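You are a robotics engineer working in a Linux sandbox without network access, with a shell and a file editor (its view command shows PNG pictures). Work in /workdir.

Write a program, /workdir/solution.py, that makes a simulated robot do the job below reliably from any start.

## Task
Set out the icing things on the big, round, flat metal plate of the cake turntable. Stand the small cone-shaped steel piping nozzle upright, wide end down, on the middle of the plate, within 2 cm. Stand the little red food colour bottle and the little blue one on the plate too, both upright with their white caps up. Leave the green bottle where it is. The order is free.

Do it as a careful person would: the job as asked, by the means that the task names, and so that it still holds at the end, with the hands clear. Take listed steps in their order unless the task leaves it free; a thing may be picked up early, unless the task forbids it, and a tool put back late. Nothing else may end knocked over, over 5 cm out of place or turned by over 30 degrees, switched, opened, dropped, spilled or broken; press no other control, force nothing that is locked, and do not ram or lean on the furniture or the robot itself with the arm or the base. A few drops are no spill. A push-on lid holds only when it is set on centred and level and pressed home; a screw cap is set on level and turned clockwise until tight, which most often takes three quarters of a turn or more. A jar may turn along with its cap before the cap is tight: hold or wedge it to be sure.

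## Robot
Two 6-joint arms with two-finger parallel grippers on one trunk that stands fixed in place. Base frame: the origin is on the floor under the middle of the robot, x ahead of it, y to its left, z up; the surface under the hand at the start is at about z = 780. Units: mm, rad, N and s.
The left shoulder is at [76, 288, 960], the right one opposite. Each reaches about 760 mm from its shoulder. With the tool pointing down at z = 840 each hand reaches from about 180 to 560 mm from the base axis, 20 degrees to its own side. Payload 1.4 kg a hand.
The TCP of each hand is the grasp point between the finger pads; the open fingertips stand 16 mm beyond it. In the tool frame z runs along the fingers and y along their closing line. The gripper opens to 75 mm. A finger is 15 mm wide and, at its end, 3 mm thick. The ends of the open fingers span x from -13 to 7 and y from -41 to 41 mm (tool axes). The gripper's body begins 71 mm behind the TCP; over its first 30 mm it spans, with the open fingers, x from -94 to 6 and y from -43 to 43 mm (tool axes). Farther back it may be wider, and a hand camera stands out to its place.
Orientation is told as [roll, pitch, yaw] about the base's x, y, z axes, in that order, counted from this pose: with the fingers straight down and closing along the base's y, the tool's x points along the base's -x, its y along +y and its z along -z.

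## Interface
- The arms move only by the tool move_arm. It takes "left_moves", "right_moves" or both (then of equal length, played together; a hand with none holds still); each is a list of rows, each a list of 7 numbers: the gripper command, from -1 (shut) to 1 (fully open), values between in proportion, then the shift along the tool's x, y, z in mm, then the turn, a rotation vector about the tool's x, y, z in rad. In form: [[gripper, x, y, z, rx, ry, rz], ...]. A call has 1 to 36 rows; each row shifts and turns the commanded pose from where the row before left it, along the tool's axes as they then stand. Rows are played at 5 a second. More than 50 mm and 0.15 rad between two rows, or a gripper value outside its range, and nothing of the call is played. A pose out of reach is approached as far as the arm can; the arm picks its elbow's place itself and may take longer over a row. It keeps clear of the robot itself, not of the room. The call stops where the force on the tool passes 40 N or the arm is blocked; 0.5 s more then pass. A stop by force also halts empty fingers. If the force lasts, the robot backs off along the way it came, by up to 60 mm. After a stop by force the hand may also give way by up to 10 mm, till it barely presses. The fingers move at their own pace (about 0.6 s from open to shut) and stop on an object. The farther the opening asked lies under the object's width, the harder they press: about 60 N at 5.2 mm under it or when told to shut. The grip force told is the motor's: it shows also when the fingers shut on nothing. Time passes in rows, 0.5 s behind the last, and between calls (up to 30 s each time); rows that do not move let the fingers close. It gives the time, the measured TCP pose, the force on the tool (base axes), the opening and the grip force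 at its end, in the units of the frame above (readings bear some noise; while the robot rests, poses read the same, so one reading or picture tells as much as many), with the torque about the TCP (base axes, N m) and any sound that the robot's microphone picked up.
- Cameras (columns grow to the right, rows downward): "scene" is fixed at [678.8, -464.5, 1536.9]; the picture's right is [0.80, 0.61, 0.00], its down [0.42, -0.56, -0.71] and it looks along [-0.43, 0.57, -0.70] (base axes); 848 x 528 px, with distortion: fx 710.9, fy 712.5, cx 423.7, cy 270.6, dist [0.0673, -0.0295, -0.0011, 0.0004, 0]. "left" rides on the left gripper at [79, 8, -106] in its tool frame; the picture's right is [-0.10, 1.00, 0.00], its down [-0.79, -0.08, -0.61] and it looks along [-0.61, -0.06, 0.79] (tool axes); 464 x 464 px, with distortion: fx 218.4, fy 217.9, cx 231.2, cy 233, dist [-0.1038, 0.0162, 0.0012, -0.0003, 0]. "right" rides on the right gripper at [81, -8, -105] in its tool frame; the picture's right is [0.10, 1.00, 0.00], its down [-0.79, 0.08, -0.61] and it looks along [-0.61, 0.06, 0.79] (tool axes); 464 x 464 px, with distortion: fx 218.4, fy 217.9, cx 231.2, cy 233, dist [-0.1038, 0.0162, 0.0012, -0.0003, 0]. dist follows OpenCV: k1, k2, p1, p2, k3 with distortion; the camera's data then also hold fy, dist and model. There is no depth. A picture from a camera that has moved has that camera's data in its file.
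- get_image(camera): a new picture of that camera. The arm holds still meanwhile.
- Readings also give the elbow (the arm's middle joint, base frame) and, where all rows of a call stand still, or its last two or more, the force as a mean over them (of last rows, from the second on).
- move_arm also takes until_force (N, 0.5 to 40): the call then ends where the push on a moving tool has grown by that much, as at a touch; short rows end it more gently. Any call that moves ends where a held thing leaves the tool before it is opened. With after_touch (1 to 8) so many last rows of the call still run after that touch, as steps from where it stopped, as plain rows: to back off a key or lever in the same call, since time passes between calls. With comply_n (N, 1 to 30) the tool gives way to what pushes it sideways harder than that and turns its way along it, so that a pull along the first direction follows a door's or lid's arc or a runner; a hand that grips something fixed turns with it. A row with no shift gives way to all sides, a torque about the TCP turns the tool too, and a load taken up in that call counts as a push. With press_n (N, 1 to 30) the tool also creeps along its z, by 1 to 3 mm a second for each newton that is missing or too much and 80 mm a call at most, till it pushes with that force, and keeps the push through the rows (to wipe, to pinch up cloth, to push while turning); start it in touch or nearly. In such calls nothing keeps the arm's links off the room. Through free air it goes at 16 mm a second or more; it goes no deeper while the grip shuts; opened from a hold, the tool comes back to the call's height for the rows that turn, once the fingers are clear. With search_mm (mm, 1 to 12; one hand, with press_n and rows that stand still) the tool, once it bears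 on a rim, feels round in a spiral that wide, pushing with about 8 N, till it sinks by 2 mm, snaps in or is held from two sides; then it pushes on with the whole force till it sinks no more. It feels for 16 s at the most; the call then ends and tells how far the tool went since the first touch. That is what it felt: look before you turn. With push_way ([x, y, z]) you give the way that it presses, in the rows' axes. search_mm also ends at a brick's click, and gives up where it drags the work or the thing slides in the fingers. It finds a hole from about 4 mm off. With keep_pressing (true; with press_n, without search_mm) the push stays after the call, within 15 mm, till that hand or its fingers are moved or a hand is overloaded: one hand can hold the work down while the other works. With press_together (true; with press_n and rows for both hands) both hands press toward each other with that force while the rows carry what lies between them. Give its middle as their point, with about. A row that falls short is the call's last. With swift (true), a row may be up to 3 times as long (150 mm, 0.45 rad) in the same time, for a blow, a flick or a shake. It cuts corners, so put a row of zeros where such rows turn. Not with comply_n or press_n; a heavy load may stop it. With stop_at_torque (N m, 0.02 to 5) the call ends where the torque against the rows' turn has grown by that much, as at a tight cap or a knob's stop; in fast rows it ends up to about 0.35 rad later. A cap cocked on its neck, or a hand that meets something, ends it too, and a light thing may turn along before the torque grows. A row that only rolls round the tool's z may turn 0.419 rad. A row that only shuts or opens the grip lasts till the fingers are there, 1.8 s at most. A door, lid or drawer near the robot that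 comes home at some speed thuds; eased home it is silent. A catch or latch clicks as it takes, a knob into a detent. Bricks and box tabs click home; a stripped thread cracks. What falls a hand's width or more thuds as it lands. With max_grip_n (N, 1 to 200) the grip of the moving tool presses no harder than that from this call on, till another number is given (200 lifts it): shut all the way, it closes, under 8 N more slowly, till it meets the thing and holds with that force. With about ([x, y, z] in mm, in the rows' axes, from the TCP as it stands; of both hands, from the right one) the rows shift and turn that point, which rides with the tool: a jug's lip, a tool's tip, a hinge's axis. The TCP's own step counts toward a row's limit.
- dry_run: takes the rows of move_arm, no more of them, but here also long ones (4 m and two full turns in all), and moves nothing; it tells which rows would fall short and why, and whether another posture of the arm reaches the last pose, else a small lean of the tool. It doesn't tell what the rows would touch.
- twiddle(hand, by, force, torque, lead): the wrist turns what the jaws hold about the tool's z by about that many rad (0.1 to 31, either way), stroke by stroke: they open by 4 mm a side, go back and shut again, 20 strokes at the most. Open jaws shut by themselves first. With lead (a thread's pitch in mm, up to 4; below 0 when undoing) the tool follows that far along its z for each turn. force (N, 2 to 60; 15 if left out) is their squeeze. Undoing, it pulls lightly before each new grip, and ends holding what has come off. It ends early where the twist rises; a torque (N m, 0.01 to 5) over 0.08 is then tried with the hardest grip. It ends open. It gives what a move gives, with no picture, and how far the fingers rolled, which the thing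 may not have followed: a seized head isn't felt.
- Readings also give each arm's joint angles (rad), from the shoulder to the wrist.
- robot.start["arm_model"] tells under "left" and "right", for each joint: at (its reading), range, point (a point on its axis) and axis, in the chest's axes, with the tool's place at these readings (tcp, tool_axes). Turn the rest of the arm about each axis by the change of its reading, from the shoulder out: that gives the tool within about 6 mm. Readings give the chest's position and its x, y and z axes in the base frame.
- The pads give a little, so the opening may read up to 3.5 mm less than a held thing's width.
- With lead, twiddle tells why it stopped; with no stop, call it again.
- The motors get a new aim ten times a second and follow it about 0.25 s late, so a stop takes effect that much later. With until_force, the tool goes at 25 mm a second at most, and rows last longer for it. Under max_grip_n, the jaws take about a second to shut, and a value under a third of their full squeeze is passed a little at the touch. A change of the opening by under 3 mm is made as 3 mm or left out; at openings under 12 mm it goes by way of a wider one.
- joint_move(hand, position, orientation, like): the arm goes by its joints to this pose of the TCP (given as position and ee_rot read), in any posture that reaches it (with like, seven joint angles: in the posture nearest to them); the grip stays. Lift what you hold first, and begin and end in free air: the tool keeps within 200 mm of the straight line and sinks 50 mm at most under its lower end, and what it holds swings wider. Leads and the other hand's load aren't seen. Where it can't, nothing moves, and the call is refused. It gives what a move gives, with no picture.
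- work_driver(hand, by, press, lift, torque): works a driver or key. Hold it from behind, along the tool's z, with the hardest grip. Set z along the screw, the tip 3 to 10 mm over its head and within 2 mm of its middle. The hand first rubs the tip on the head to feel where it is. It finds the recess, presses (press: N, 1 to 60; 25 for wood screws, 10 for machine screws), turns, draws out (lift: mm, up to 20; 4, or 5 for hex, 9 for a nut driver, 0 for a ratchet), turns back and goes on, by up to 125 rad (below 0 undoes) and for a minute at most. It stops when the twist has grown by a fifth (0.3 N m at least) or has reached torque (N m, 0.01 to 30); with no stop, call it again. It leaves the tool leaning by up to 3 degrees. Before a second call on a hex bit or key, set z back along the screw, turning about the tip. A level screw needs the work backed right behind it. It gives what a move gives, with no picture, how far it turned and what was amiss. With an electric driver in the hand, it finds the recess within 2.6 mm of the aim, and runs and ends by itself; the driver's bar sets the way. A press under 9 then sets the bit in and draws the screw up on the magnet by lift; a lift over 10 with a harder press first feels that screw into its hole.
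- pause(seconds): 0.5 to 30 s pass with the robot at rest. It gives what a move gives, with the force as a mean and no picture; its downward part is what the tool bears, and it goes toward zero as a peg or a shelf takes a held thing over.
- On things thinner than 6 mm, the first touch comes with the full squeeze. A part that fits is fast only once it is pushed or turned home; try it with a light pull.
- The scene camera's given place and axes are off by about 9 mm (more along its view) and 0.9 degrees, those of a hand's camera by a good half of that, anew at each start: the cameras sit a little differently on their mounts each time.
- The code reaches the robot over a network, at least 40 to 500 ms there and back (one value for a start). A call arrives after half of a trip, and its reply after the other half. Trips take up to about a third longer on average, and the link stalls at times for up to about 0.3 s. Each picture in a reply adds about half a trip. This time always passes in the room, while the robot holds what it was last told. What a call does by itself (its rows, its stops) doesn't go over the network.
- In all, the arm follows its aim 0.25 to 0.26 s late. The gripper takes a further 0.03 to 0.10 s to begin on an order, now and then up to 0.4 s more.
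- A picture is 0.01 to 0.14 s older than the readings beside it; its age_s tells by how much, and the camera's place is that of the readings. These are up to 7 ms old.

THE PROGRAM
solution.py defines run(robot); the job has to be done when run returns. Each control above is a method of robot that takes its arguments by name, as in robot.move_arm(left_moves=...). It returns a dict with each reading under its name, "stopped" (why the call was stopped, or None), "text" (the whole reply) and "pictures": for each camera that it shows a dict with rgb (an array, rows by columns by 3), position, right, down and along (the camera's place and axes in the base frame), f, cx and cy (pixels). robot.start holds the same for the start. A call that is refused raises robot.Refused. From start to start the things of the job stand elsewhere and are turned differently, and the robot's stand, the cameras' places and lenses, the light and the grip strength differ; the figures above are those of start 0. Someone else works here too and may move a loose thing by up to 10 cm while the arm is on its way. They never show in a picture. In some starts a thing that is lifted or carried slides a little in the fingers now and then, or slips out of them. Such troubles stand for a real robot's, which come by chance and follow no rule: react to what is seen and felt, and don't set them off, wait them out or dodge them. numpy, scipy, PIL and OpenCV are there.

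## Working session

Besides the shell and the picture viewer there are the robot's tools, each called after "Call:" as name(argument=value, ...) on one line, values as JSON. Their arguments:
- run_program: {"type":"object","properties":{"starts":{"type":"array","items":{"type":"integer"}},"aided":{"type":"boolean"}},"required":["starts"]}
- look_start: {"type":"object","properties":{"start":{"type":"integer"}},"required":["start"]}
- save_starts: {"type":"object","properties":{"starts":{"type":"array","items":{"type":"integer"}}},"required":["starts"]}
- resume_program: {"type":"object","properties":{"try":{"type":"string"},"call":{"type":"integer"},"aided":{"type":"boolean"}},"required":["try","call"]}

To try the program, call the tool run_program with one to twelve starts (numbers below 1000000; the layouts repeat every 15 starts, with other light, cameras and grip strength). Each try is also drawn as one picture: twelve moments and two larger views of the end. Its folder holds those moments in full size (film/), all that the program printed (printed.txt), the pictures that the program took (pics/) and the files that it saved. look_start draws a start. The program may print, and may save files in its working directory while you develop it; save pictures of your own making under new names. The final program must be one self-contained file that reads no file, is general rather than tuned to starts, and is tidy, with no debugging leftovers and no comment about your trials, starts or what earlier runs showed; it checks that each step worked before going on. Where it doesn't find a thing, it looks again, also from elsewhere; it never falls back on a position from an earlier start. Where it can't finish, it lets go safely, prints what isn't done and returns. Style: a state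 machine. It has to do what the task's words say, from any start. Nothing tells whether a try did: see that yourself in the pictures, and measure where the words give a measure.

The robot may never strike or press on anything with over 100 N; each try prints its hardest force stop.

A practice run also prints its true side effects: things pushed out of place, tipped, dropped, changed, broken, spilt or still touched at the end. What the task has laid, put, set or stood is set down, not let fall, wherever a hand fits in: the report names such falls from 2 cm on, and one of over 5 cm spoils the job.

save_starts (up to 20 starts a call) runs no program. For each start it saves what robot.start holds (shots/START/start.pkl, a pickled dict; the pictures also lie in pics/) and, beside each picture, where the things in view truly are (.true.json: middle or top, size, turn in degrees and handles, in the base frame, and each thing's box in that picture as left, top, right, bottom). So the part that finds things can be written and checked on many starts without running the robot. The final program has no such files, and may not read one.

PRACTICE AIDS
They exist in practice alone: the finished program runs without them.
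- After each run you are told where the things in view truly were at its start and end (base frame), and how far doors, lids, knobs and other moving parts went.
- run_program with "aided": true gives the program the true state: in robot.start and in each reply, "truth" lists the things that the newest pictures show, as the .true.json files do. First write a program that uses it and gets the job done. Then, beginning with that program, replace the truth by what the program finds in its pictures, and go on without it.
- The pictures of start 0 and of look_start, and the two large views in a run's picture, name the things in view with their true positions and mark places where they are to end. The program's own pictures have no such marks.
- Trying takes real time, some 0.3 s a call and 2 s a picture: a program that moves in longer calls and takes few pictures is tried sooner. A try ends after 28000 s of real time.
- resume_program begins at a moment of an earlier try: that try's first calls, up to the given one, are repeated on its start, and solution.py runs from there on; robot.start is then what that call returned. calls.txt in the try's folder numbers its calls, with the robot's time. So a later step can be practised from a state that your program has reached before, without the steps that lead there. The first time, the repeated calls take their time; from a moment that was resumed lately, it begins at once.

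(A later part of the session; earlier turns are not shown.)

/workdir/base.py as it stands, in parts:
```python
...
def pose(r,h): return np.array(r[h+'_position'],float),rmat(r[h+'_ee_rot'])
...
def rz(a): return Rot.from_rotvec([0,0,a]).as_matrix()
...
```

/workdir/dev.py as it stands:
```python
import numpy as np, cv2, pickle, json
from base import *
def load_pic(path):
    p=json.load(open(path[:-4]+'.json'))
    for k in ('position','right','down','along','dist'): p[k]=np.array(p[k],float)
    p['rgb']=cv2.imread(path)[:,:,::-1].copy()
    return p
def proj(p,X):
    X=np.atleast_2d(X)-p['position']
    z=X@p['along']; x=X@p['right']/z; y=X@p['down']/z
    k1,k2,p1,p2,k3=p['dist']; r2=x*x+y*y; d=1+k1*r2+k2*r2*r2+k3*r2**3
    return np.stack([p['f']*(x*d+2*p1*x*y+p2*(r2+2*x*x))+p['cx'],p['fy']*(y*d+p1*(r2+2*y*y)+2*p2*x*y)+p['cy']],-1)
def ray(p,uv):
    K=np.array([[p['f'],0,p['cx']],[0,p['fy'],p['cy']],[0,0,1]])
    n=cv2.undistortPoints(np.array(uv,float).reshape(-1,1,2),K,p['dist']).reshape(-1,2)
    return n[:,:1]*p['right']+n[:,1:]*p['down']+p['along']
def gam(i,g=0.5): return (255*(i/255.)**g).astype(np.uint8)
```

Call:
run_program(starts=[3,2,13], aided=true)

```text
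start 3: the program ran to its end; ended at 105 s after 69 calls; force stops 0; side effects: none; picture: runs/003_start3/film.png
truly, at the start (base frame, mm): piping nozzle middle [452.0, -61.0, 801.0], turned -49.0 degrees; cake turntable plate top top [597.0, 100.0, 874.0], turned 90.0 degrees; food colour bottle middle [343.0, -1.0, 817.0], turned 108.0 degrees; food colour bottle middle [546.0, -125.0, 817.0], turned -7.0 degrees; cake turntable plate middle [597.0, 100.0, 868.0], turned to -0.0 degrees (shut 0.0, open 360.0); cake turntable middle [597.0, 100.0, 820.0], turned -90.0 degrees; oil dish middle [420.0, -460.0, 798.0], turned 90.0 degrees
truly, at the end (base frame, mm): piping nozzle middle [452.0, -61.0, 801.0], turned -49.0 degrees; cake turntable plate top top [597.0, 100.0, 874.0], turned 90.0 degrees; food colour bottle middle [343.0, -1.0, 817.0], turned 108.0 degrees; food colour bottle middle [546.0, -125.0, 817.0], turned -7.0 degrees; oil dish middle [420.0, -460.0, 798.0], turned 90.0 degrees; dumpling wrapper press middle [545.0, 500.0, 808.0], turned -90.0 degrees; cake turntable plate middle [597.0, 100.0, 868.0], turned to -0.0 degrees (shut 0.0, open 360.0); small baking tin middle [640.0, -460.0, 787.0], turned 90.0 degrees; cake turntable middle [597.0, 100.0, 820.0], turned -90.0 degrees
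truly, parts that move: cake turntable plate turns from 0 (shut) to 360 (open) degrees: -0 at the start, -0 to -0 on the way, -0 at the end; dumpling wrapper press lever turns from 0 (shut) to 100 (open) degrees: 100 at the start, 100 to 100 on the way, 100 at the end; table drawer eight slides from 0 (shut) to 270 (open) mm: 0 at the start, 0 to 0 on the way, 0 at the end; table drawer nine slides from 0 (shut) to 270 (open) mm: 0 at the start, 0 to 0 on the way, 0 at the end
7  0.011  0.008] None [-4.7, -1.5, -1.6]
right [418.  25. 963.] [ 0.7 -1.9 -0.7] [-0.015  0.002 -0.003] [-0.009  0.     0.002  0.003 -0.018 -0.011] None [1.6, 0.4, 2.0]
right [ 491.   34. 1009.] [-1.1  3.   1.4] [-0.001 -0.003 -0.001] [ 0.007  0.002 -0.009  0.003  0.003  0.003] None [-0.7, -1.2, -0.7]
right [401. -46. 960.] [-0.7 -1.9 -5.6] [0.003 0.021 0.01 ] [0.001 0.011 0.004 0.004 0.012 0.009] None [4.4, 4.9, 1.3]
right [507. -55. 945.] [-1.6  2.7  7.8] [-0.011 -0.022 -0.012] [ 0.003 -0.036  0.039 -0.024 -0.011 -0.009] None [-9.8, -5.0, -2.8]
right [ 403.  -22. 1009.] [ 5.1 -0.9 -6.4] [0.009 0.023 0.002] [-0.012  0.032 -0.024  0.014 -0.005 -0.002] None [6.4, 4.7, 1.3]
right [ 491.   13. 1005.] [-2.8 -0.7  8.3] [ 0.009 -0.025  0.007] [ 0.007 -0.038  0.041 -0.026  0.016  0.012] None [-3.4, -1.4, -1.3]
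right [421. -43. 977.] [ 0.2  1.  -7.6] [-0.004  0.027 -0.015] [-0.002  0.026 -0.013  0.011 -0.013 -0.013] None [4.6, 4.0, 2.4]
right [ 407.  -56. 1006.] [-0.4 -0.1  1.3] [ 0.012 -0.005  0.007] [ 0.003 -0.009  0.011 -0.013  0.01   0.012] None [2.4, 2.0, 1.1]
right [ 300. -330. 1000.] [ 3.4  0.7 -0.6] [-0.011 -0.011 -0.007] [-0.003  0.002  0.002 -0.013 -0.013 -0.011] None [-0.5, 1.4, -2.3]
right [422. -79. 965.] [-1.5 -1.6  4.2] [ 0.001 -0.001  0.002] [-0.002 -0.014 -0.001  0.014 -0.002 -0.   ] None [0.6, 0.2, 3.1]
right [422. -79. 885.] [ 1.  -0.3  0.5] [ 0.001 -0.003  0.003] [-0.002 -0.001  0.001 -0.003  0.     0.003] None [0.2, -0.5, 2.1]
right [422. -79. 835.] [ 1.3  0.3 -0.3] [ 0.    -0.003 -0.002] [ 0.     0.003 -0.002 -0.005  0.002 -0.002] None [-1.5, -1.2, 3.7]
right [422. -79. 965.] [ -1.6  -1.4 -10.6] [ 0.001  0.02  -0.002] [-0.002  0.014  0.018 -0.012  0.    -0.003] None [-0.3, -0.1, -1.7]
right [ 300. -330. 1000.] [0.3 0.  0.3] [-0.002 -0.005  0.002] [-0.003 -0.003  0.    -0.003 -0.002  0.   ] None [1.5, 1.2, -0.5]
right [319. -26. 965.] [1.8 1.3 8.7] [ 0.    -0.01  -0.001] [-0.001 -0.005 -0.024  0.021  0.    -0.002] None [2.5, 0.2, 1.6]
right [319. -26. 885.] [-0.2  1.2  1. ] [-0.002  0.001 -0.001] [ 0.004 -0.001 -0.004  0.003  0.002  0.002] None [0.8, 0.0, 3.7]
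right [319. -26. 835.] [-0.2 -0.2 -1.5] [ 0.002 -0.001  0.002] [ 0.     0.006  0.005 -0.012  0.002  0.002] None [-1.1, 0.5, 1.8]
right [319. -26. 965.] [-1.6 -2.9 -9.8] [ 0.002  0.016 -0.   ] [-0.003  0.007  0.024 -0.015 -0.002 -0.002] None [1.6, 0.9, -2.4]
right [ 300. -330. 1000.] [ 0.4  2.  -0.2] [-0.004  0.005  0.002] [ 0.006  0.004 -0.003  0.004 -0.002  0.007] None [0.6, 0.9, -0.5]

start 2: the program ran to its end; ended at 103 s after 69 calls; force stops 0; side effects: none; picture: runs/003_start2/film.png
truly, at the start (base frame, mm): piping nozzle middle [292.0, 110.0, 801.0], turned -44.0 degrees; cake turntable plate top top [470.0, 53.0, 874.0], turned 90.0 degrees; food colour bottle middle [356.0, -90.0, 817.0], turned 143.0 degrees; food colour bottle middle [420.0, -188.0, 817.0], turned -165.0 degrees; oil dish middle [370.0, -460.0, 798.0], turned 90.0 degrees; dumpling wrapper press middle [495.0, 500.0, 808.0], turned -90.0 degrees; cake turntable plate middle [470.0, 53.0, 868.0], turned to -0.0 degrees (shut 0.0, open 360.0); small baking tin middle [590.0, -460.0, 787.0], turned 90.0 degrees; cake turntable middle [470.0, 53.0, 820.0], turned -90.0 degrees; dumpling wrapper press lever middle [641.0, 500.0, 948.0], turned to 100.0 degrees (shut 0.0, open 100.0); pastry brush middle [750.0, -300.0, 785.0], turned 90.0 degrees; chocolate sauce bottle middle [770.0, -97.0, 859.0], turned 90.0 degrees; lid middle [770.0, -97.0, 950.0], turned 90.0 degrees
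truly, at the end (base frame, mm): piping nozzle middle [292.0, 110.0, 801.0], turned -44.0 degrees; cake turntable plate top top [470.0, 53.0, 874.0], turned 90.0 degrees; food colour bottle middle [356.0, -90.0, 817.0], turned 143.0 degrees; food colour bottle middle [420.0, -188.0, 817.0], turned -165.0 degrees; oil dish middle [370.0, -460.0, 798.0], turned 90.0 degrees; dumpling wrapper press middle [495.0, 500.0, 808.0], turned -90.0 degrees; cake turntable plate middle [470.0, 53.0, 868.0], turned to -0.0 degrees (shut 0.0, open 360.0); table drawer seven middle [453.0, -367.0, 671.0], slid to 0.0 (shut 0.0, open 270.0); cake turntable middle [470.0, 53.0, 820.0], turned -90.0 degrees; small baking tin middle [590.0, -460.0, 787.0], turned 90.0 degrees; food colour bottle middle [650.0, -187.0, 817.0], turned 90.0 degrees
truly, parts that move: cake turntable plate turns from 0 (shut) to 360 (open) degrees: -0 at the start, -0 to -0 on the way, -0 at the end; dumpling wrapper press lever turns from 0 (shut) to 100 (open) degrees: 100 at the start, 100 to 100 on the way, 100 at the end; table drawer eight slides from 0 (shut) to 270 (open) mm: 0 at the start, 0 to 0 on the way, 0 at the end; table drawer seven slides from 0 (shut) to 270 (open) mm: 0 at the start, 0 to 0 on the way, 0 at the end
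7  0.021  0.015] None [-4.8, -2.3, -1.8]
right [386.  56. 994.] [ 0.2 -3.6  1. ] [-0.005  0.008  0.007] [-0.009  0.001 -0.006  0.015 -0.007 -0.   ] None [-3.5, -4.2, -2.7]
right [416.   6. 959.] [0.4 6.5 2.9] [-0.021 -0.003 -0.015] [ 0.006  0.008 -0.022 -0.    -0.012 -0.012] None [0.9, 1.1, 2.1]
right [371.  43. 980.] [ 3.8 -2.8 -5.4] [0.01  0.002 0.018] [-0.008  0.002  0.02  -0.017  0.006  0.01 ] None [-3.1, -4.3, -2.1]
right [365. -47. 981.] [-1.2  1.7 -1.9] [-0.003  0.015 -0.003] [ 0.006  0.014 -0.012  0.012  0.001  0.001] None [3.8, 4.0, 1.8]
right [ 377.   40. 1019.] [-1.5 -2.8  4.8] [-0.007 -0.006 -0.001] [-0.005 -0.018  0.011  0.    -0.01  -0.004] None [-4.2, -5.9, -3.0]
right [ 405.  -87. 1018.] [ 1.4  3.6 -3.4] [ 0.011  0.007 -0.001] [ 0.013  0.     0.014 -0.027  0.017  0.017] None [2.7, 0.8, 1.0]
right [353.  43. 947.] [-1.3 -2.6  7.1] [-0.02   0.004 -0.003] [-0.007 -0.031  0.026 -0.01  -0.014 -0.013] None [-3.5, -6.3, -1.8]
right [326.  -4. 979.] [ 0.1  2.  -5.4] [0.013 0.015 0.007] [ 0.002  0.025 -0.013  0.01   0.     0.016] None [2.7, 2.9, 0.8]
right [ 300. -330. 1000.] [ 5.9 -0.3  4. ] [ 0.004 -0.02  -0.009] [ 0.004  0.004 -0.017 -0.008  0.003 -0.004] None [2.8, 1.3, 0.5]
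left [265. 132. 965.] [-1.1  0.1  2.9] [0.003 0.004 0.001] [ 0.002 -0.002 -0.013  0.019 -0.002 -0.   ] None [4.2, -0.5, 1.2]
left [265. 132. 885.] [-0.6 -2.2  0.4] [ 0.003 -0.005  0.001] [ 0.01   0.001  0.002 -0.006  0.005  0.007] None [-0.1, 0.7, 2.6]
left [265. 132. 835.] [ 0.8 -2.9 18.2] [ 0.001 -0.004 -0.002] [ 0.009 -0.082 -0.048  0.124  0.005  0.007] None [-0.2, -1.0, 4.1]
left [265. 132. 965.] [-0.6  1.9 -6.3] [-0.004  0.011  0.001] [-0.002  0.003  0.019 -0.011  0.002 -0.002] None [1.6, -0.2, -2.3]
left [ 300.  330. 1000.] [-0.3 -1.1  3.6] [-0.002 -0.007 -0.   ] [ 0.004 -0.009 -0.009  0.009  0.001  0.003] None [-2.6, -0.7, -3.2]
right [ 327. -110.  965.] [-3.5 -0.8  0.7] [-0.013  0.008 -0.001] [-0.004 -0.009  0.001  0.017 -0.016 -0.003] None [2.5, 0.8, 1.0]
right [ 327. -110.  885.] [2.2 2.6 4.6] [-0.    -0.01   0.003] [ 0.003 -0.002 -0.012  0.005  0.     0.005] None [1.2, -0.7, 2.5]
right [ 327. -110.  835.] [-0.8 -0.8 -2.7] [0.002 0.004 0.002] [ 0.001  0.009  0.007 -0.011  0.002  0.003] None [-1.0, 0.2, 1.8]
right [ 327. -110.  965.] [-3.8 -0.9 -8.4] [-0.001  0.013 -0.006] [ 0.006 -0.     0.027 -0.015  0.003 -0.002] None [-0.2, -1.2, -2.4]
right [ 300. -330. 1000.] [0.1 1.6 2.1] [-0.001 -0.006  0.009] [ 0.004 -0.007 -0.003  0.004 -0.001  0.012] None [1.5, 2.2, 1.3]

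start 13: the program ran to its end; ended at 105 s after 69 calls; force stops 0; side effects: none; picture: runs/003_start13/film.png
truly, at the start (base frame, mm): piping nozzle middle [343.0, 215.0, 801.0], turned 75.0 degrees; cake turntable plate top top [520.0, 189.0, 874.0], turned 90.0 degrees; food colour bottle middle [373.0, 7.0, 817.0], turned -151.0 degrees; food colour bottle middle [676.0, -103.0, 817.0], turned -59.0 degrees; oil dish middle [420.0, -410.0, 798.0], turned 90.0 degrees; small baking tin middle [640.0, -410.0, 787.0], turned 90.0 degrees; cake turntable plate middle [520.0, 189.0, 868.0], turned to -0.0 degrees (shut 0.0, open 360.0); cake turntable middle [520.0, 189.0, 820.0], turned -90.0 degrees; food colour bottle middle [700.0, -51.0, 817.0], turned 90.0 degrees; pastry brush middle [800.0, -250.0, 785.0], turned 90.0 degrees
truly, at the end (base frame, mm): piping nozzle middle [343.0, 215.0, 801.0], turned 75.0 degrees; cake turntable plate top top [520.0, 189.0, 874.0], turned 90.0 degrees; food colour bottle middle [373.0, 7.0, 817.0], turned -151.0 degrees; food colour bottle middle [676.0, -103.0, 817.0], turned -59.0 degrees; oil dish middle [420.0, -410.0, 798.0], turned 90.0 degrees; cake turntable plate middle [520.0, 189.0, 868.0], turned to -0.0 degrees (shut 0.0, open 360.0); cake turntable middle [520.0, 189.0, 820.0], turned -90.0 degrees; table drawer seven middle [503.0, -317.0, 671.0], slid to 0.0 (shut 0.0, open 270.0); dumpling wrapper press middle [545.0, 550.0, 808.0], turned -90.0 degrees; small baking tin middle [640.0, -410.0, 787.0], turned 90.0 degrees
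truly, parts that move: cake turntable plate turns from 0 (shut) to 360 (open) degrees: -0 at the start, -0 to -0 on the way, -0 at the end; dumpling wrapper press lever turns from 0 (shut) to 100 (open) degrees: 100 at the start, 100 to 100 on the way, 100 at the end; table drawer eight slides from 0 (shut) to 270 (open) mm: 0 at the start, 0 to 0 on the way, 0 at the end; table drawer seven slides from 0 (shut) to 270 (open) mm: 0 at the start, 0 to 0 on the way, 0 at the end; table drawer nine slides from 0 (shut) to 270 (open) mm: 0 at the start, 0 to 0 on the way, 0 at the end
-0.015 -0.009] None [2.7, 3.8, 1.0]
right [363.  63. 974.] [-5.4 -1.4  8.1] [ 0.014 -0.004 -0.005] [ 0.009 -0.041  0.037 -0.013  0.01   0.008] None [-9.5, -8.4, -5.4]
right [324.  43. 960.] [ 3.3 -1.  -6.6] [-0.013  0.017  0.007] [-0.01   0.025 -0.013  0.009 -0.01  -0.006] None [2.0, 0.0, 0.1]
right [ 326.   67. 1009.] [-0.4 -1.  -0.5] [ 0.001 -0.002 -0.005] [ 0.    -0.005  0.01  -0.007  0.003 -0.005] None [3.0, 3.2, 1.9]
right [344.  46. 977.] [-1.4  1.6 12.3] [-0.004 -0.036  0.005] [ 0.008 -0.03   0.006 -0.01   0.012  0.007] None [-0.6, -0.2, 1.7]
right [ 330.   33. 1006.] [  0.6   2.4 -10.1] [-0.008  0.03   0.018] [ 0.004  0.035 -0.017  0.013  0.004  0.011] None [1.7, 3.4, 0.9]
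right [428.  24. 981.] [-2.5  1.2  7.2] [-0.022 -0.018 -0.01 ] [-0.001 -0.039  0.042 -0.026 -0.016 -0.011] None [-5.2, -4.0, -3.7]
right [345.  90. 990.] [ 3.4 -1.5 -9.5] [ 0.014  0.023 -0.   ] [-0.009  0.03  -0.019  0.015 -0.002 -0.001] None [3.8, 5.7, 2.3]
right [351.   0. 980.] [-0.9  3.4  1.7] [ 0.004 -0.007 -0.007] [ 0.012  0.006 -0.015  0.007  0.011  0.003] None [2.9, 5.1, 1.1]
right [ 300. -330. 1000.] [-1.7 -1.  -2.3] [-0.005 -0.004  0.013] [-0.012 -0.01   0.018 -0.01  -0.009  0.002] None [3.1, 0.3, 1.7]
left [309. 225. 965.] [ 0.9 -0.1  3. ] [ 0.003 -0.008  0.001] [-0.004 -0.004 -0.005  0.002 -0.004 -0.002] None [1.8, -0.3, 2.7]
left [309. 225. 885.] [ 0.4 -0.6  2.2] [ 0.001 -0.01   0.001] [ 0.001 -0.009  0.001 -0.001  0.     0.   ] None [0.5, 1.0, 2.7]
left [309. 225. 835.] [ 4.2  0.2 15.9] [-0.005  0.001 -0.001] [-0.006 -0.057 -0.052  0.111  0.    -0.003] None [-0.1, -0.1, 2.6]
left [309. 225. 965.] [-1.5  2.3 -4.6] [-0.002  0.01   0.   ] [-0.008 -0.001  0.014 -0.004 -0.004 -0.005] None [0.4, 0.0, -2.5]
left [ 300.  330. 1000.] [-1.  -1.6  1.8] [ 0.006 -0.009 -0.002] [ 0.001 -0.012  0.004  0.001 -0.006  0.003] None [-3.2, -2.8, -3.3]
left [347.  31. 965.] [-0.  -0.1  3.3] [ 0.006 -0.003  0.003] [-0.002 -0.005 -0.007  0.01  -0.007 -0.003] None [2.5, -0.9, 2.6]
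left [347.  31. 885.] [ 0.4 -0.8 -1.1] [-0.002 -0.003  0.002] [ 0.004  0.004  0.004 -0.01   0.005  0.   ] None [-0.4, 0.1, 2.2]
left [347.  31. 835.] [-0.6  1.1  0.7] [-0.004 -0.001 -0.   ] [-0.    -0.007  0.006 -0.001  0.003  0.   ] None [-0.6, -1.8, 1.9]
left [347.  31. 965.] [ 2.2  0.2 -8. ] [-0.     0.018 -0.   ] [-0.005  0.025  0.002 -0.006 -0.004 -0.003] None [-0.6, -0.1, -2.5]
left [ 300.  330. 1000.] [-3.6  0.9 -2.4] [ 0.008  0.01  -0.002] [-0.012 -0.005  0.012  0.002 -0.009 -0.011] None [0.3, -1.9, -1.8]
```

```bash
cd /workdir; python3 - <<'E'
from dev import *
out=[]
for s in (3,2,13):
    L=pickle.load(open(f'runs/003_start{s}/log.pkl','rb'))
    for h,pic,r in L[-6:]:
        out.append(pic['rgb'][::-1,::-1,::-1][60:400,60:400])
S=np.vstack([np.hstack(out[i:i+6]) for i in (0,6,12)])
cv2.imwrite('v/a.png',S)
E
```

```text
(no output)
```

View /workdir/v/a.png

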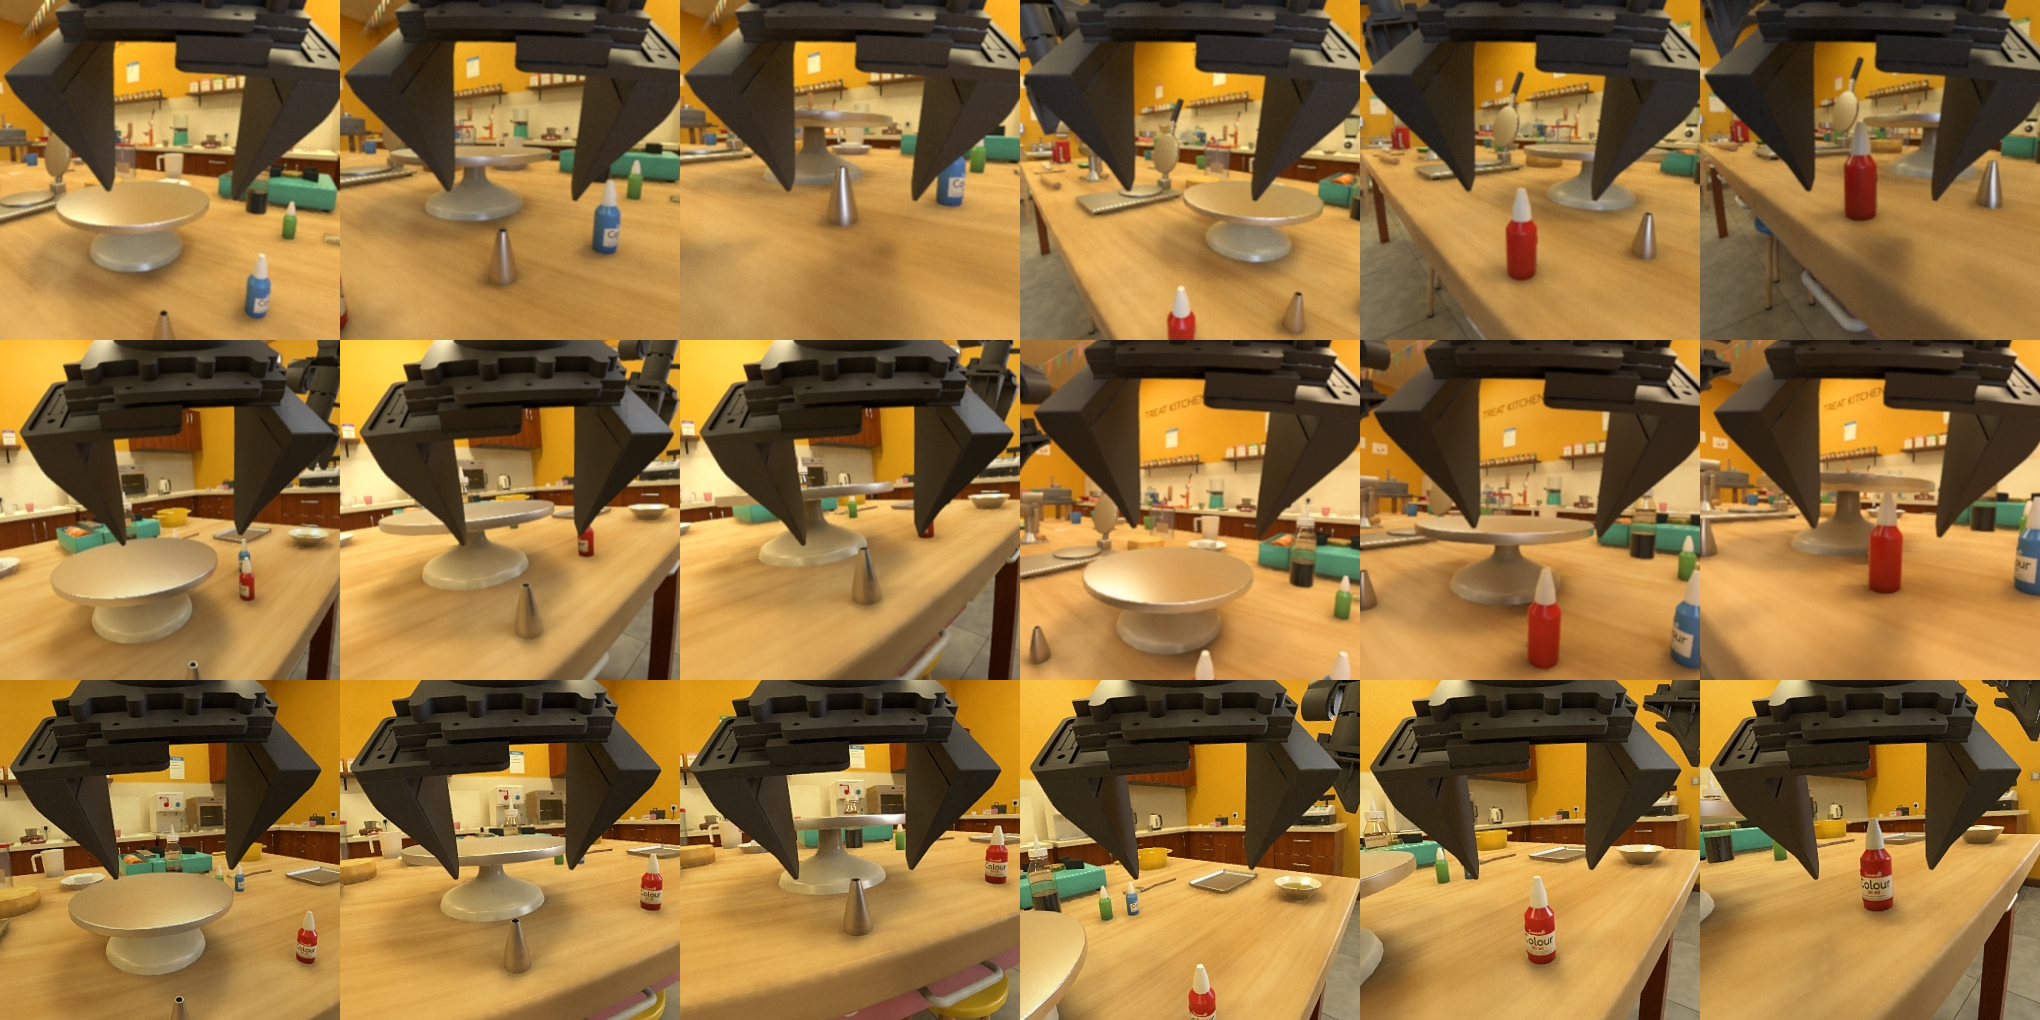

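```bash
cd /workdir; python3 - <<'E'
from dev import *
from scipy.optimize import least_squares
L=pickle.load(open(f'runs/003_start13/log.pkl','rb'))
def crop(pic,x0,y0,w,h,k):
    im=pic['rgb'][::-1,::-1,::-1][y0:y0+h,x0:x0+w]
    im=cv2.resize(im,None,fx=k,fy=k,interpolation=cv2.INTER_CUBIC)
    for u in range(x0,x0+w,10):
        cv2.putText(im,str(463-u),(int((u-x0+.5)*k)-10,12),0,0.35,(0,0,0)); cv2.line(im,(int((u-x0+.5)*k),14),(int((u-x0+.5)*k),22),(0,0,0))
    for v in range(y0,y0+h,10):
        cv2.putText(im,str(463-v),(0,int((v-y0+.5)*k)+4),0,0.35,(0,0,0)); cv2.line(im,(24,int((v-y0+.5)*k)),(32,int((v-y0+.5)*k)),(0,0,0))
    return im
a=crop(L[-4][1],150,190,130,130,6); b=crop(L[-1][1],200,180,80,130,6)
cv2.imwrite('v/a.png',np.hstack([a,b]))
for k in (-4,-1): print(L[k][1]['position'],L[k][1]['along'])
E
```

```text
[189.2 270.6 868.8] [ 0.9339 -0.3387 -0.1151]
[255.3 127.6 853.4] [ 0.6858 -0.7189 -0.1135]
```

View /workdir/v/a.png

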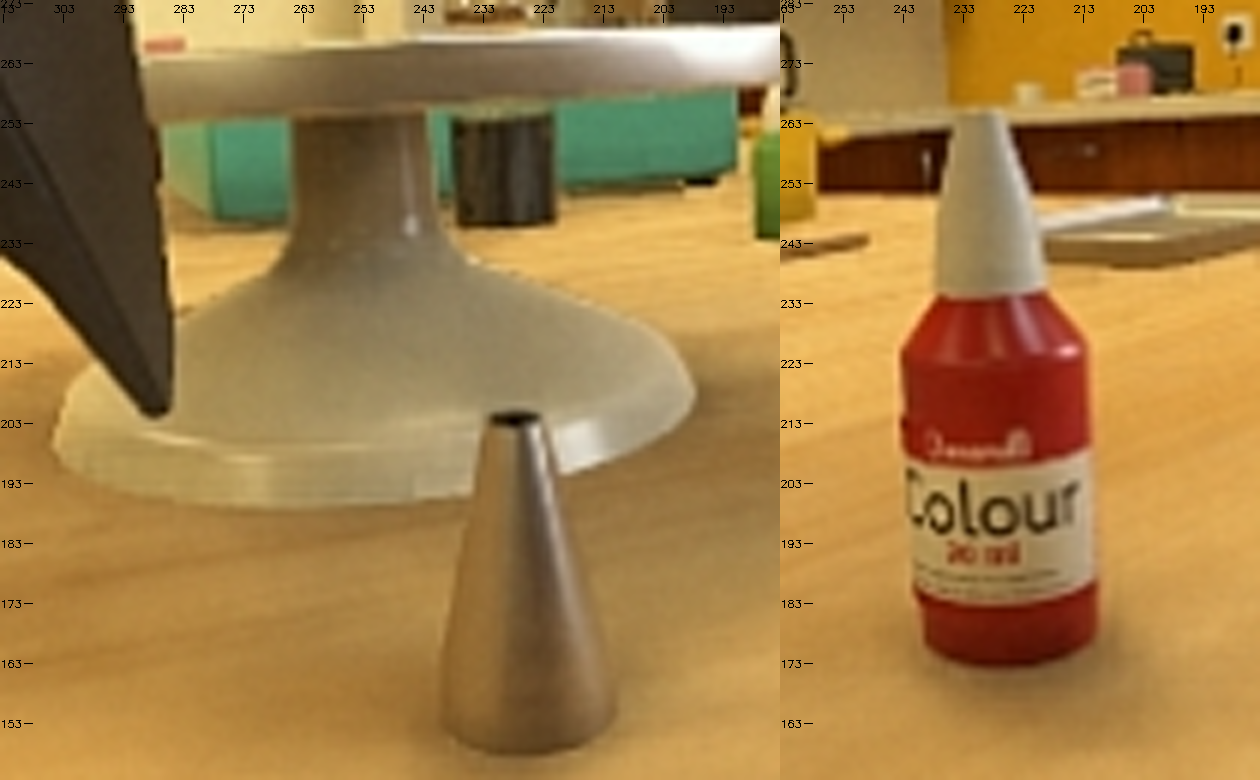

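```bash
cd /workdir; cat > vis0.py <<'E'
from dev import *
from scipy.ndimage import map_coordinates
from scipy.optimize import least_squares
UP=np.array([0,0,1.])
BODY=[(12,0),(12.5,2),(12.5,42),(7,50)]; CAP=[(7,50),(6.4,60),(3,74)]; CONE=[(11,0),(11,4),(3.6,42.5)]
def finger(s,gap):
    g=gap/2
    P=np.array([(7,0,16),(-8,0,16),(7,3,16),(-8,3,16),(-13,0,10),(7,21,-48),(7,25,-66),(7,0,-66),(-92,4,-55),(-92,25,-55),(-92,25,-66),(-92,4,-66)],float)
    P[:,1]=s*(P[:,1]+g); return P
def box(a,b): return np.array([[x,y,z] for x in (a[0],b[0]) for y in (a[1],b[1]) for z in (a[2],b[2])],float)
class View:
    def __init__(s,pic,tool=None,gap=75):
        s.pic=pic; s.rgb=pic['rgb']; s.C=np.array(pic['position'],float); M=np.stack([pic['right'],pic['down'],pic['along']],1)
        s.R=Rot.from_matrix(M).as_matrix()
        s.im=cv2.GaussianBlur(np.log(s.rgb.astype(np.float32)+20),(0,0),0.8)
        gx=cv2.Sobel(s.im,cv2.CV_32F,1,0)/8; gy=cv2.Sobel(s.im,cv2.CV_32F,0,1)/8
        a,b,c=(gx*gx).sum(2),(gy*gy).sum(2),(gx*gy).sum(2)
        a,b,c=[cv2.GaussianBlur(x,(0,0),.7) for x in (a,b,c)]
        den=a+b+0.03**2
        s.c2,s.s2=(a-b)/den,2*c/den
        s.free=np.ones(s.rgb.shape[:2],np.uint8)
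        if tool is not None:
            p,R=tool
            for P in (finger(1,gap),finger(-1,gap),box((-94,-45,-101),(7,45,-58)),box((-74,-30,-150),(-14,30,-100))):
                uv,_=s.project(P@R.T+p); cv2.fillConvexPoly(s.free,cv2.convexHull(uv.astype(np.int32)),0)
            s.free=cv2.erode(s.free,np.ones((25,25)))
    def project(s,X,C=None,R=None):
        Y=(X-(s.C if C is None else C))@(s.R if R is None else R); z=np.maximum(Y[...,2],1e-3); p=s.pic
        x,y=np.clip(Y[...,0]/z,-2,2),np.clip(Y[...,1]/z,-2,2)
        k1,k2,p1,p2,k3=p['dist']; r2=x*x+y*y; d=1+k1*r2+k2*r2*r2+k3*r2**3
        return np.stack([p['f']*(x*d+2*p1*x*y+p2*(r2+2*x*x))+p['cx'],p['fy']*(y*d+p1*(r2+2*y*y)+2*p2*x*y)+p['cy']],-1),Y[...,2]
    def seen(s,uv):
        h,w=s.free.shape; i=np.round(uv).astype(int); ok=(i[...,0]>2)&(i[...,0]<w-3)&(i[...,1]>2)&(i[...,1]<h-3)
        return ok&(s.free[np.clip(i[...,1],0,h-1),np.clip(i[...,0],0,w-1)]>0)
    def agree(s,uv,n):
        h,w=s.free.shape; i=np.round(uv).astype(int); u,v=np.clip(i[...,0],0,w-1),np.clip(i[...,1],0,h-1)
        return (s.c2[v,u]*(n[...,0]**2-n[...,1]**2)+s.s2[v,u]*2*n[...,0]*n[...,1])*s.seen(uv)
    def outline(s,prof,c,n,k=48):
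        a=np.arange(k)*2*np.pi/k
        P=np.concatenate([np.stack([r*np.cos(a),r*np.sin(a),z+0*a],1) for r,z in prof])+c
        Y=(P-s.C)@s.R; xy=Y[:,:2]/np.maximum(Y[:,2:],1)
        idx=cv2.convexHull((xy*1000).astype(np.float32),returnPoints=False)[:,0]; idx=np.append(idx,idx[0])
        L=np.r_[0,np.cumsum(np.linalg.norm(np.diff(xy[idx],axis=0),axis=1))]
        def at(t): return np.stack([np.interp(t%L[-1],L,P[idx,j]) for j in range(3)],1)
        t=np.arange(n)*L[-1]/n; e=L[-1]/200
        return at(t),at(t+e)-at(t-e)
    def normals(s,X,T,C=None,R=None):
        uv,z=s.project(X,C,R); d=s.project(X+T*.01,C,R)[0]-uv; d/=np.linalg.norm(d,axis=-1,keepdims=True)+1e-12
        return uv,np.stack([d[...,1],-d[...,0]],-1)
    def edges(s,uv,n,reach):
        t=np.arange(-reach-1,reach+1.01,.5); q=(uv[:,None]+t[None,:,None]*n[:,None]).astype(np.float32)
        v=cv2.remap(s.im,q[...,0],q[...,1],cv2.INTER_LINEAR,borderMode=cv2.BORDER_REPLICATE)
        g=np.linalg.norm(v[:,2:]-v[:,:-2],axis=2); t=t[1:-1]
        peak=(g[:,1:-1]>=g[:,2:])&(g[:,1:-1]>=g[:,:-2])
        sc=np.minimum(g[:,1:-1],.25)**.5*peak*np.exp(-.5*(t[1:-1]/reach)**2); j=sc.argmax(1)+1; i=np.arange(len(uv))
        a,b,c=g[i,j-1],g[i,j],g[i,j+1]
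        return t[j]+.25*np.clip((a-c)/(a-2*b+c-1e-9),-1,1),np.clip(b/.06,0,1)*(sc.max(1)>0)
def plate_pts(v,c):
    a=np.arange(120)*2*np.pi/120; e=np.stack([np.cos(a),np.sin(a),0*a],1); T=np.stack([-e[:,1],e[:,0],0*a],1)*10
    X=[np.array([c[0],c[1],874])+130*e]; TT=[T]
    B=np.array([c[0],c[1],780])+85*e; m=(np.einsum('ij,ij->i',v.C-B,e)>20)&~hidden(v,B,c)
    return np.concatenate([X[0],B[m][::2]]),np.concatenate([T,T[m][::2]])
def hidden(v,X,c):
    out=np.zeros(len(X),bool)
    for z in (862,874):
        t=(z-X[:,2])/(v.C[2]-X[:,2]); Q=X+t[:,None]*(v.C-X)
        out|=(t>0)&(t<1)&(np.hypot(Q[:,0]-c[0],Q[:,1]-c[1])<134)
    return out
def thing_pts(v,kind,c,pl):
    c=np.array([c[0],c[1],780.])
    if kind=='n': X,T=v.outline(CONE,c,30)
    else:
        X,T=v.outline(BODY,c,30); m=X[:,2]<828; X2,T2=v.outline(CAP,c,14); m2=X2[:,2]>833
        X,T=np.concatenate([X[m],X2[m2]]),np.concatenate([T[m],T2[m2]])
    m=~hidden(v,X,pl)&(v.project(X)[1]>50)
    return X[m],T[m]
def truth_of(T):
    pl=[t for t in T if t['name']=='cake turntable plate'][0]['centre']
    return pl,[('n' if t['name'][0]=='p' else 'b',t['centre']) for t in T if t['name'] in('piping nozzle','food colour bottle')]
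def pts(v,pl,th):
    A=[plate_pts(v,pl)]+[thing_pts(v,k,c,pl) for k,c in th]
    return np.concatenate([a[0] for a in A]),np.concatenate([a[1] for a in A])
def solve(v,pl,th,rng=.16):
    C0,R0=v.C.copy(),v.R.copy()
    X,T=pts(v,pl,th); best=(-1,)
    g=np.arange(-rng,rng,.008); sh=np.stack(np.meshgrid(g,g),-1).reshape(-1,2)
    Rs=Rot.from_rotvec(np.c_[sh,0*sh[:,0]]).as_matrix()
    for roll in np.arange(-.09,.1,.03):
        R=R0@rz(roll); uv,n=v.normals(X,T,C0,R)
        U,_=v.project(X[None],C0,R@Rs); sc=v.agree(U,n[None]).mean(1); k=sc.argmax()
        if sc[k]>best[0]: best=(sc[k],R@Rs[k])
    v.R=best[1]
    for reach in (8,6,5,4,3,2,2):
        X,T=pts(v,pl,th); uv,n=v.normals(X,T); d,w=v.edges(uv,n,reach); w=w*v.seen(uv); tg=uv+d[:,None]*n
        f=lambda x: np.r_[w*((v.project(X,v.C+x[:3],v.R@Rot.from_rotvec(x[3:]/300).as_matrix())[0]-tg)*n).sum(1),x*.01]
        o=least_squares(f,np.zeros(6),loss='cauchy',f_scale=reach/5); x=o.x
        v.C=v.C+x[:3]; v.R=v.R@Rot.from_rotvec(x[3:]/300).as_matrix()
    X,T=pts(v,pl,th); uv,n=v.normals(X,T)
    return v.agree(uv,n).sum()/max(1,v.seen(uv).sum()),uv[v.seen(uv)]
E
cat > calib0.py <<'E'
from vis0 import *
import sys
res={}
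for s in (3,2,13):
    L=pickle.load(open(f'runs/003_start{s}/log.pkl','rb')); pl,th=truth_of(L[0][2]['truth']); ims=[]; res[s]=[]
    if s in(3,2): th.append(('b',[pl[0]+180,pl[1]-240,0]))
    for h,pic,r in L[1:]:
        v=View(pic,pose(r,h) if h!='scene' else None); C0,R0=v.C.copy(),v.R.copy()
        sc,uv=solve(v,pl,th,.16 if h!='scene' else .04)
        res[s].append((h,r,C0,R0,v.C,v.R,sc))
        if h!='scene':
            Rt=pose(r,h)[1]; dR=v.R@R0.T; p=pose(r,h)[0]
            if s!=2: print(s,h,round(sc,2),'dC',np.round(v.C-C0),'dTCP',np.round(v.C+dR@(p-C0)-p),'rot w',np.round(np.degrees(Rot.from_matrix(dR).as_rotvec()),1),'tool',np.round(np.degrees(Rt.T@Rot.from_matrix(dR).as_rotvec()),1))
            im=v.rgb[:,:,::-1].copy()
            for u in uv: cv2.circle(im,tuple(np.round(u).astype(int)),0,(0,255,0),1)
            ims.append(im[::-1,::-1])
    cv2.imwrite(f'v/c{s}.png',np.vstack([np.hstack([x[100:] for x in ims[i:i+8:2]]) for i in (0,8,16)]))
pickle.dump(res,open('calib.pkl','wb'))
E
time python3 calib0.py
```

```text
3 left 0.79 dC [ 2.  6. 11.] dTCP [-2.  2. 12.] rot w [-0.5 -0.6 -3.2] tool [ 0.6 -0.8  3.2]
3 left 0.8 dC [-8.  3. 14.] dTCP [-7. -3. 13.] rot w [-0.   0.2 -3.5] tool [1.2 0.2 3.2]
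3 left 0.8 dC [2. 9. 9.] dTCP [-3.  5. 11.] rot w [ 0.3 -1.7 -3.6] tool [ 0.7 -0.9  3.8]
3 left 0.77 dC [-0.  5.  8.] dTCP [-4.  0.  8.] rot w [ 0.3 -0.2 -3.5] tool [ 0.9 -0.1  3.4]
3 left 0.8 dC [-4.  7. 11.] dTCP [-6.  0. 11.] rot w [ 0.7 -0.5 -3.7] tool [ 1.1 -0.4  3.6]
3 left 0.77 dC [-4.  9.  9.] dTCP [-7.  4. 10.] rot w [ 0.9 -0.9 -3.2] tool [ 0.9 -0.6  3.2]
3 left 0.82 dC [4. 9. 8.] dTCP [-1.  6. 10.] rot w [-0.1 -1.7 -3.4] tool [ 0.6 -0.8  3.6]
3 left 0.78 dC [-2.  7. 11.] dTCP [-3.  1. 11.] rot w [ 0.1  0.2 -3.6] tool [1.2 0.2 3.4]
3 left 0.78 dC [-5.  5. 10.] dTCP [-7. -1. 10.] rot w [ 0.7 -0.3 -3.5] tool [ 1.  -0.2  3.4]
3 left 0.79 dC [ 1.  8. 10.] dTCP [-3.  4. 11.] rot w [ 0.4 -1.9 -3.3] tool [ 0.3 -0.9  3.7]
3 left 0.77 dC [2. 7. 8.] dTCP [-3.  3.  9.] rot w [-0.2 -0.9 -3.6] tool [ 0.9 -0.7  3.5]
3 left 0.75 dC [-1.  7.  9.] dTCP [-5.  2.  9.] rot w [ 0.8 -0.8 -3.3] tool [ 0.8 -0.2  3.4]
3 right 0.75 dC [12. -5. -4.] dTCP [ 10. -12. -10.] rot w [ 0.5  2.4 -3.3] tool [1.1 2.4 3.2]
3 right 0.75 dC [ 1.  2. -4.] dTCP [  3.  -3. -10.] rot w [ 0.1  4.6 -3.6] tool [-0.8  3.1  4.8]
3 right 0.78 dC [ 5.  1. -4.] dTCP [  6.  -5. -11.] rot w [ 0.7  4.  -3.7] tool [-0.1  3.   4.5]
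3 right 0.73 dC [-5. -0. -4.] dTCP [-2. -3. -8.] rot w [-1.2  4.3 -4.3] tool [-2.1  2.   5.5]
3 right 0.75 dC [ 2. -1. -5.] dTCP [  5.  -6. -10.] rot w [-0.6  3.7 -4.4] tool [-0.7  2.8  5.1]
3 right 0.81 dC [ 5.  0. -5.] dTCP [  6.  -5. -11.] rot w [ 0.8  3.9 -3.1] tool [-0.4  3.   4.1]
3 right 0.77 dC [-0.  1. -4.] dTCP [ 1. -3. -9.] rot w [-0.4  4.6 -4. ] tool [-1.7  2.7  5.1]
3 right 0.77 dC [ 2.  3. -3.] dTCP [ 2. -3. -8.] rot w [ 0.4  3.6 -4.2] tool [-0.8  2.8  4.7]
3 right 0.75 dC [ 8. -1. -5.] dTCP [  9.  -7. -11.] rot w [ 0.8  3.5 -3.5] tool [0.4 3.  3.9]
3 right 0.82 dC [ 5.  1. -5.] dTCP [  6.  -4. -11.] rot w [ 1.   3.9 -2.9] tool [-0.4  2.9  4.1]
3 right 0.72 dC [ 7.  1. -5.] dTCP [  7.  -6. -11.] rot w [ 0.7  3.2 -3.7] tool [0.4 2.8 4. ]
3 right 0.77 dC [-2.  2. -4.] dTCP [ 1. -1. -9.] rot w [ 0.4  5.4 -3.2] tool [-1.7  2.5  5.5]
3 right 0.79 dC [ 5.  0. -7.] dTCP [  7.  -5. -13.] rot w [ 2.   4.2 -2.8] tool [-0.6  2.5  4.8]
3 right 0.72 dC [ 6. -0. -6.] dTCP [  7.  -5. -12.] rot w [ 1.9  4.3 -2.5] tool [-0.8  2.7  4.5]
3 right 0.62 dC [ 4.  0. -5.] dTCP [  6.  -4. -11.] rot w [ 2.3  4.2 -2.9] tool [-0.8  2.4  5. ]
3 right 0.8 dC [ 4. -3. -7.] dTCP [  7.  -7. -13.] rot w [ 0.4  4.5 -2.6] tool [-0.5  2.8  4.4]
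3 right 0.77 dC [ 4. -2. -6.] dTCP [  7.  -6. -13.] rot w [ 0.2  4.4 -2.7] tool [-0.4  2.8  4.3]
3 right 0.66 dC [ 4. -7. -5.] dTCP [  6.  -9. -11.] rot w [ 0.3  4.6 -1.8] tool [-1.2  3.   3.8]
13 left 0.75 dC [2. 1. 1.] dTCP [-0.  2. -1.] rot w [-0.5  1.8  1.2] tool [ 1.1  1.3 -1.4]
13 left 0.8 dC [ 2. -0.  8.] dTCP [-2.  2.  3.] rot w [-0.2  2.6  1.5] tool [-0.5  2.5 -1.5]
13 left 0.79 dC [-0. -2.  6.] dTCP [-4. -1.  3.] rot w [-0.3  1.6  1.2] tool [-0.7  1.6 -1.1]
13 left 0.82 dC [ 2. -3. 10.] dTCP [-3. -3.  6.] rot w [-1.1  2.   1.4] tool [-0.8  2.3 -1.2]
13 left 0.8 dC [-4.  1.  8.] dTCP [-3.  3.  5.] rot w [0.7 1.5 1.1] tool [ 0.3  1.4 -1.4]
13 left 0.79 dC [ 2.  1. 11.] dTCP [-2. -2.  6.] rot w [-2.   1.8  0.8] tool [-0.3  2.7 -0.8]
13 left 0.81 dC [-1. -2.  6.] dTCP [-4. -0.  2.] rot w [-0.7  1.9  1.5] tool [-1.1  2.  -1. ]
13 left 0.8 dC [-1. -0.  5.] dTCP [-4.  2.  2.] rot w [0.  1.7 1.4] tool [-0.9  1.6 -1.2]
13 left 0.79 dC [-4.  2.  4.] dTCP [-4.  3.  2.] rot w [-0.8  1.9  1. ] tool [ 0.9  1.  -1.8]
13 left 0.72 dC [-3.  1.  5.] dTCP [-4.  4.  1.] rot w [0.6 1.9 1.3] tool [-0.2  1.9 -1.2]
13 left 0.76 dC [-5. -1.  5.] dTCP [-6. -0.  2.] rot w [-1.1  1.6  1. ] tool [ 0.5  1.6 -1.4]
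13 left 0.77 dC [-2.  0.  5.] dTCP [-4.  2.  2.] rot w [0.1 1.7 1.2] tool [-0.6  1.7 -1.1]
13 right 0.79 dC [ 1. -8.  4.] dTCP [-6. -4. -2.] rot w [-2.5  0.9  4. ] tool [-1.5  2.3 -3.9]
13 right 0.77 dC [-2. -5.  5.] dTCP [-6.  0. -1.] rot w [-2.2  2.4  3.5] tool [-0.5  2.7 -3.9]
13 right 0.85 dC [-0. -4.  3.] dTCP [-8. -2. -1.] rot w [-1.9  0.1  3.7] tool [-1.4  1.7 -3.6]
13 right 0.84 dC [ 2. -7.  3.] dTCP [-5. -3. -1.] rot w [-2.   0.8  3.8] tool [-1.4  2.  -3.6]
13 right 0.85 dC [ 3. -2. -0.] dTCP [-4. -4. -0.] rot w [-0.3  0.4  3.6] tool [-1.7  0.2 -3.2]
13 right 0.75 dC [ 3. -5.  4.] dTCP [-4. -6.  2.] rot w [-1.1  0.5  3.7] tool [-1.7  1.2 -3.3]
13 right 0.79 dC [ 1. -8.  4.] dTCP [-6. -3. -2.] rot w [-2.4  1.3  4. ] tool [-1.5  2.4 -3.9]
13 right 0.8 dC [-0. -7.  5.] dTCP [-7. -1. -0.] rot w [-1.9  1.4  4.2] tool [-1.5  2.2 -4. ]
13 right 0.78 dC [ 2. -5.  4.] dTCP [-7. -5.  1.] rot w [-1.3 -0.4  3.9] tool [-1.8  1.2 -3.5]
13 right 0.82 dC [ 0. -6.  4.] dTCP [-6. -0.  1.] rot w [-0.5  1.7  4. ] tool [-1.7  1.8 -3.6]
13 right 0.76 dC [ 2. -7.  4.] dTCP [-4. -2. -1.] rot w [-1.4  2.3  3.8] tool [-1.2  2.7 -3.6]
13 right 0.76 dC [-2. -3.  7.] dTCP [-7.  2.  2.] rot w [-1.5  2.1  3.8] tool [-0.6  2.4 -3.9]
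13 left 0.77 dC [-6. -0.  4.] dTCP [-6.  2. -0.] rot w [-0.3  2.2  0.9] tool [-0.   2.  -1.3]
13 left 0.76 dC [-5. -2.  6.] dTCP [-5.  1.  0.] rot w [0.3 2.4 1.3] tool [-0.6  2.4 -1.2]
13 left 0.79 dC [-6. -2.  6.] dTCP [-6.  1.  0.] rot w [0.1 2.5 1.2] tool [-0.4  2.4 -1.3]
13 left 0.79 dC [-2.  3.  1.] dTCP [-2.  5. -4.] rot w [1.6 1.9 0.8] tool [-0.5  2.5 -0.6]
13 left 0.8 dC [-2.  6.  1.] dTCP [-1.  8. -4.] rot w [1.6 1.8 0.7] tool [-0.4  2.4 -0.5]
13 left 0.76 dC [-2.  6.  3.] dTCP [-2.  8. -4.] rot w [1.6 2.2 0.5] tool [-0.1  2.7 -0.6]
real	0m23.900s
user	0m22.703s
sys	0m1.067s
```

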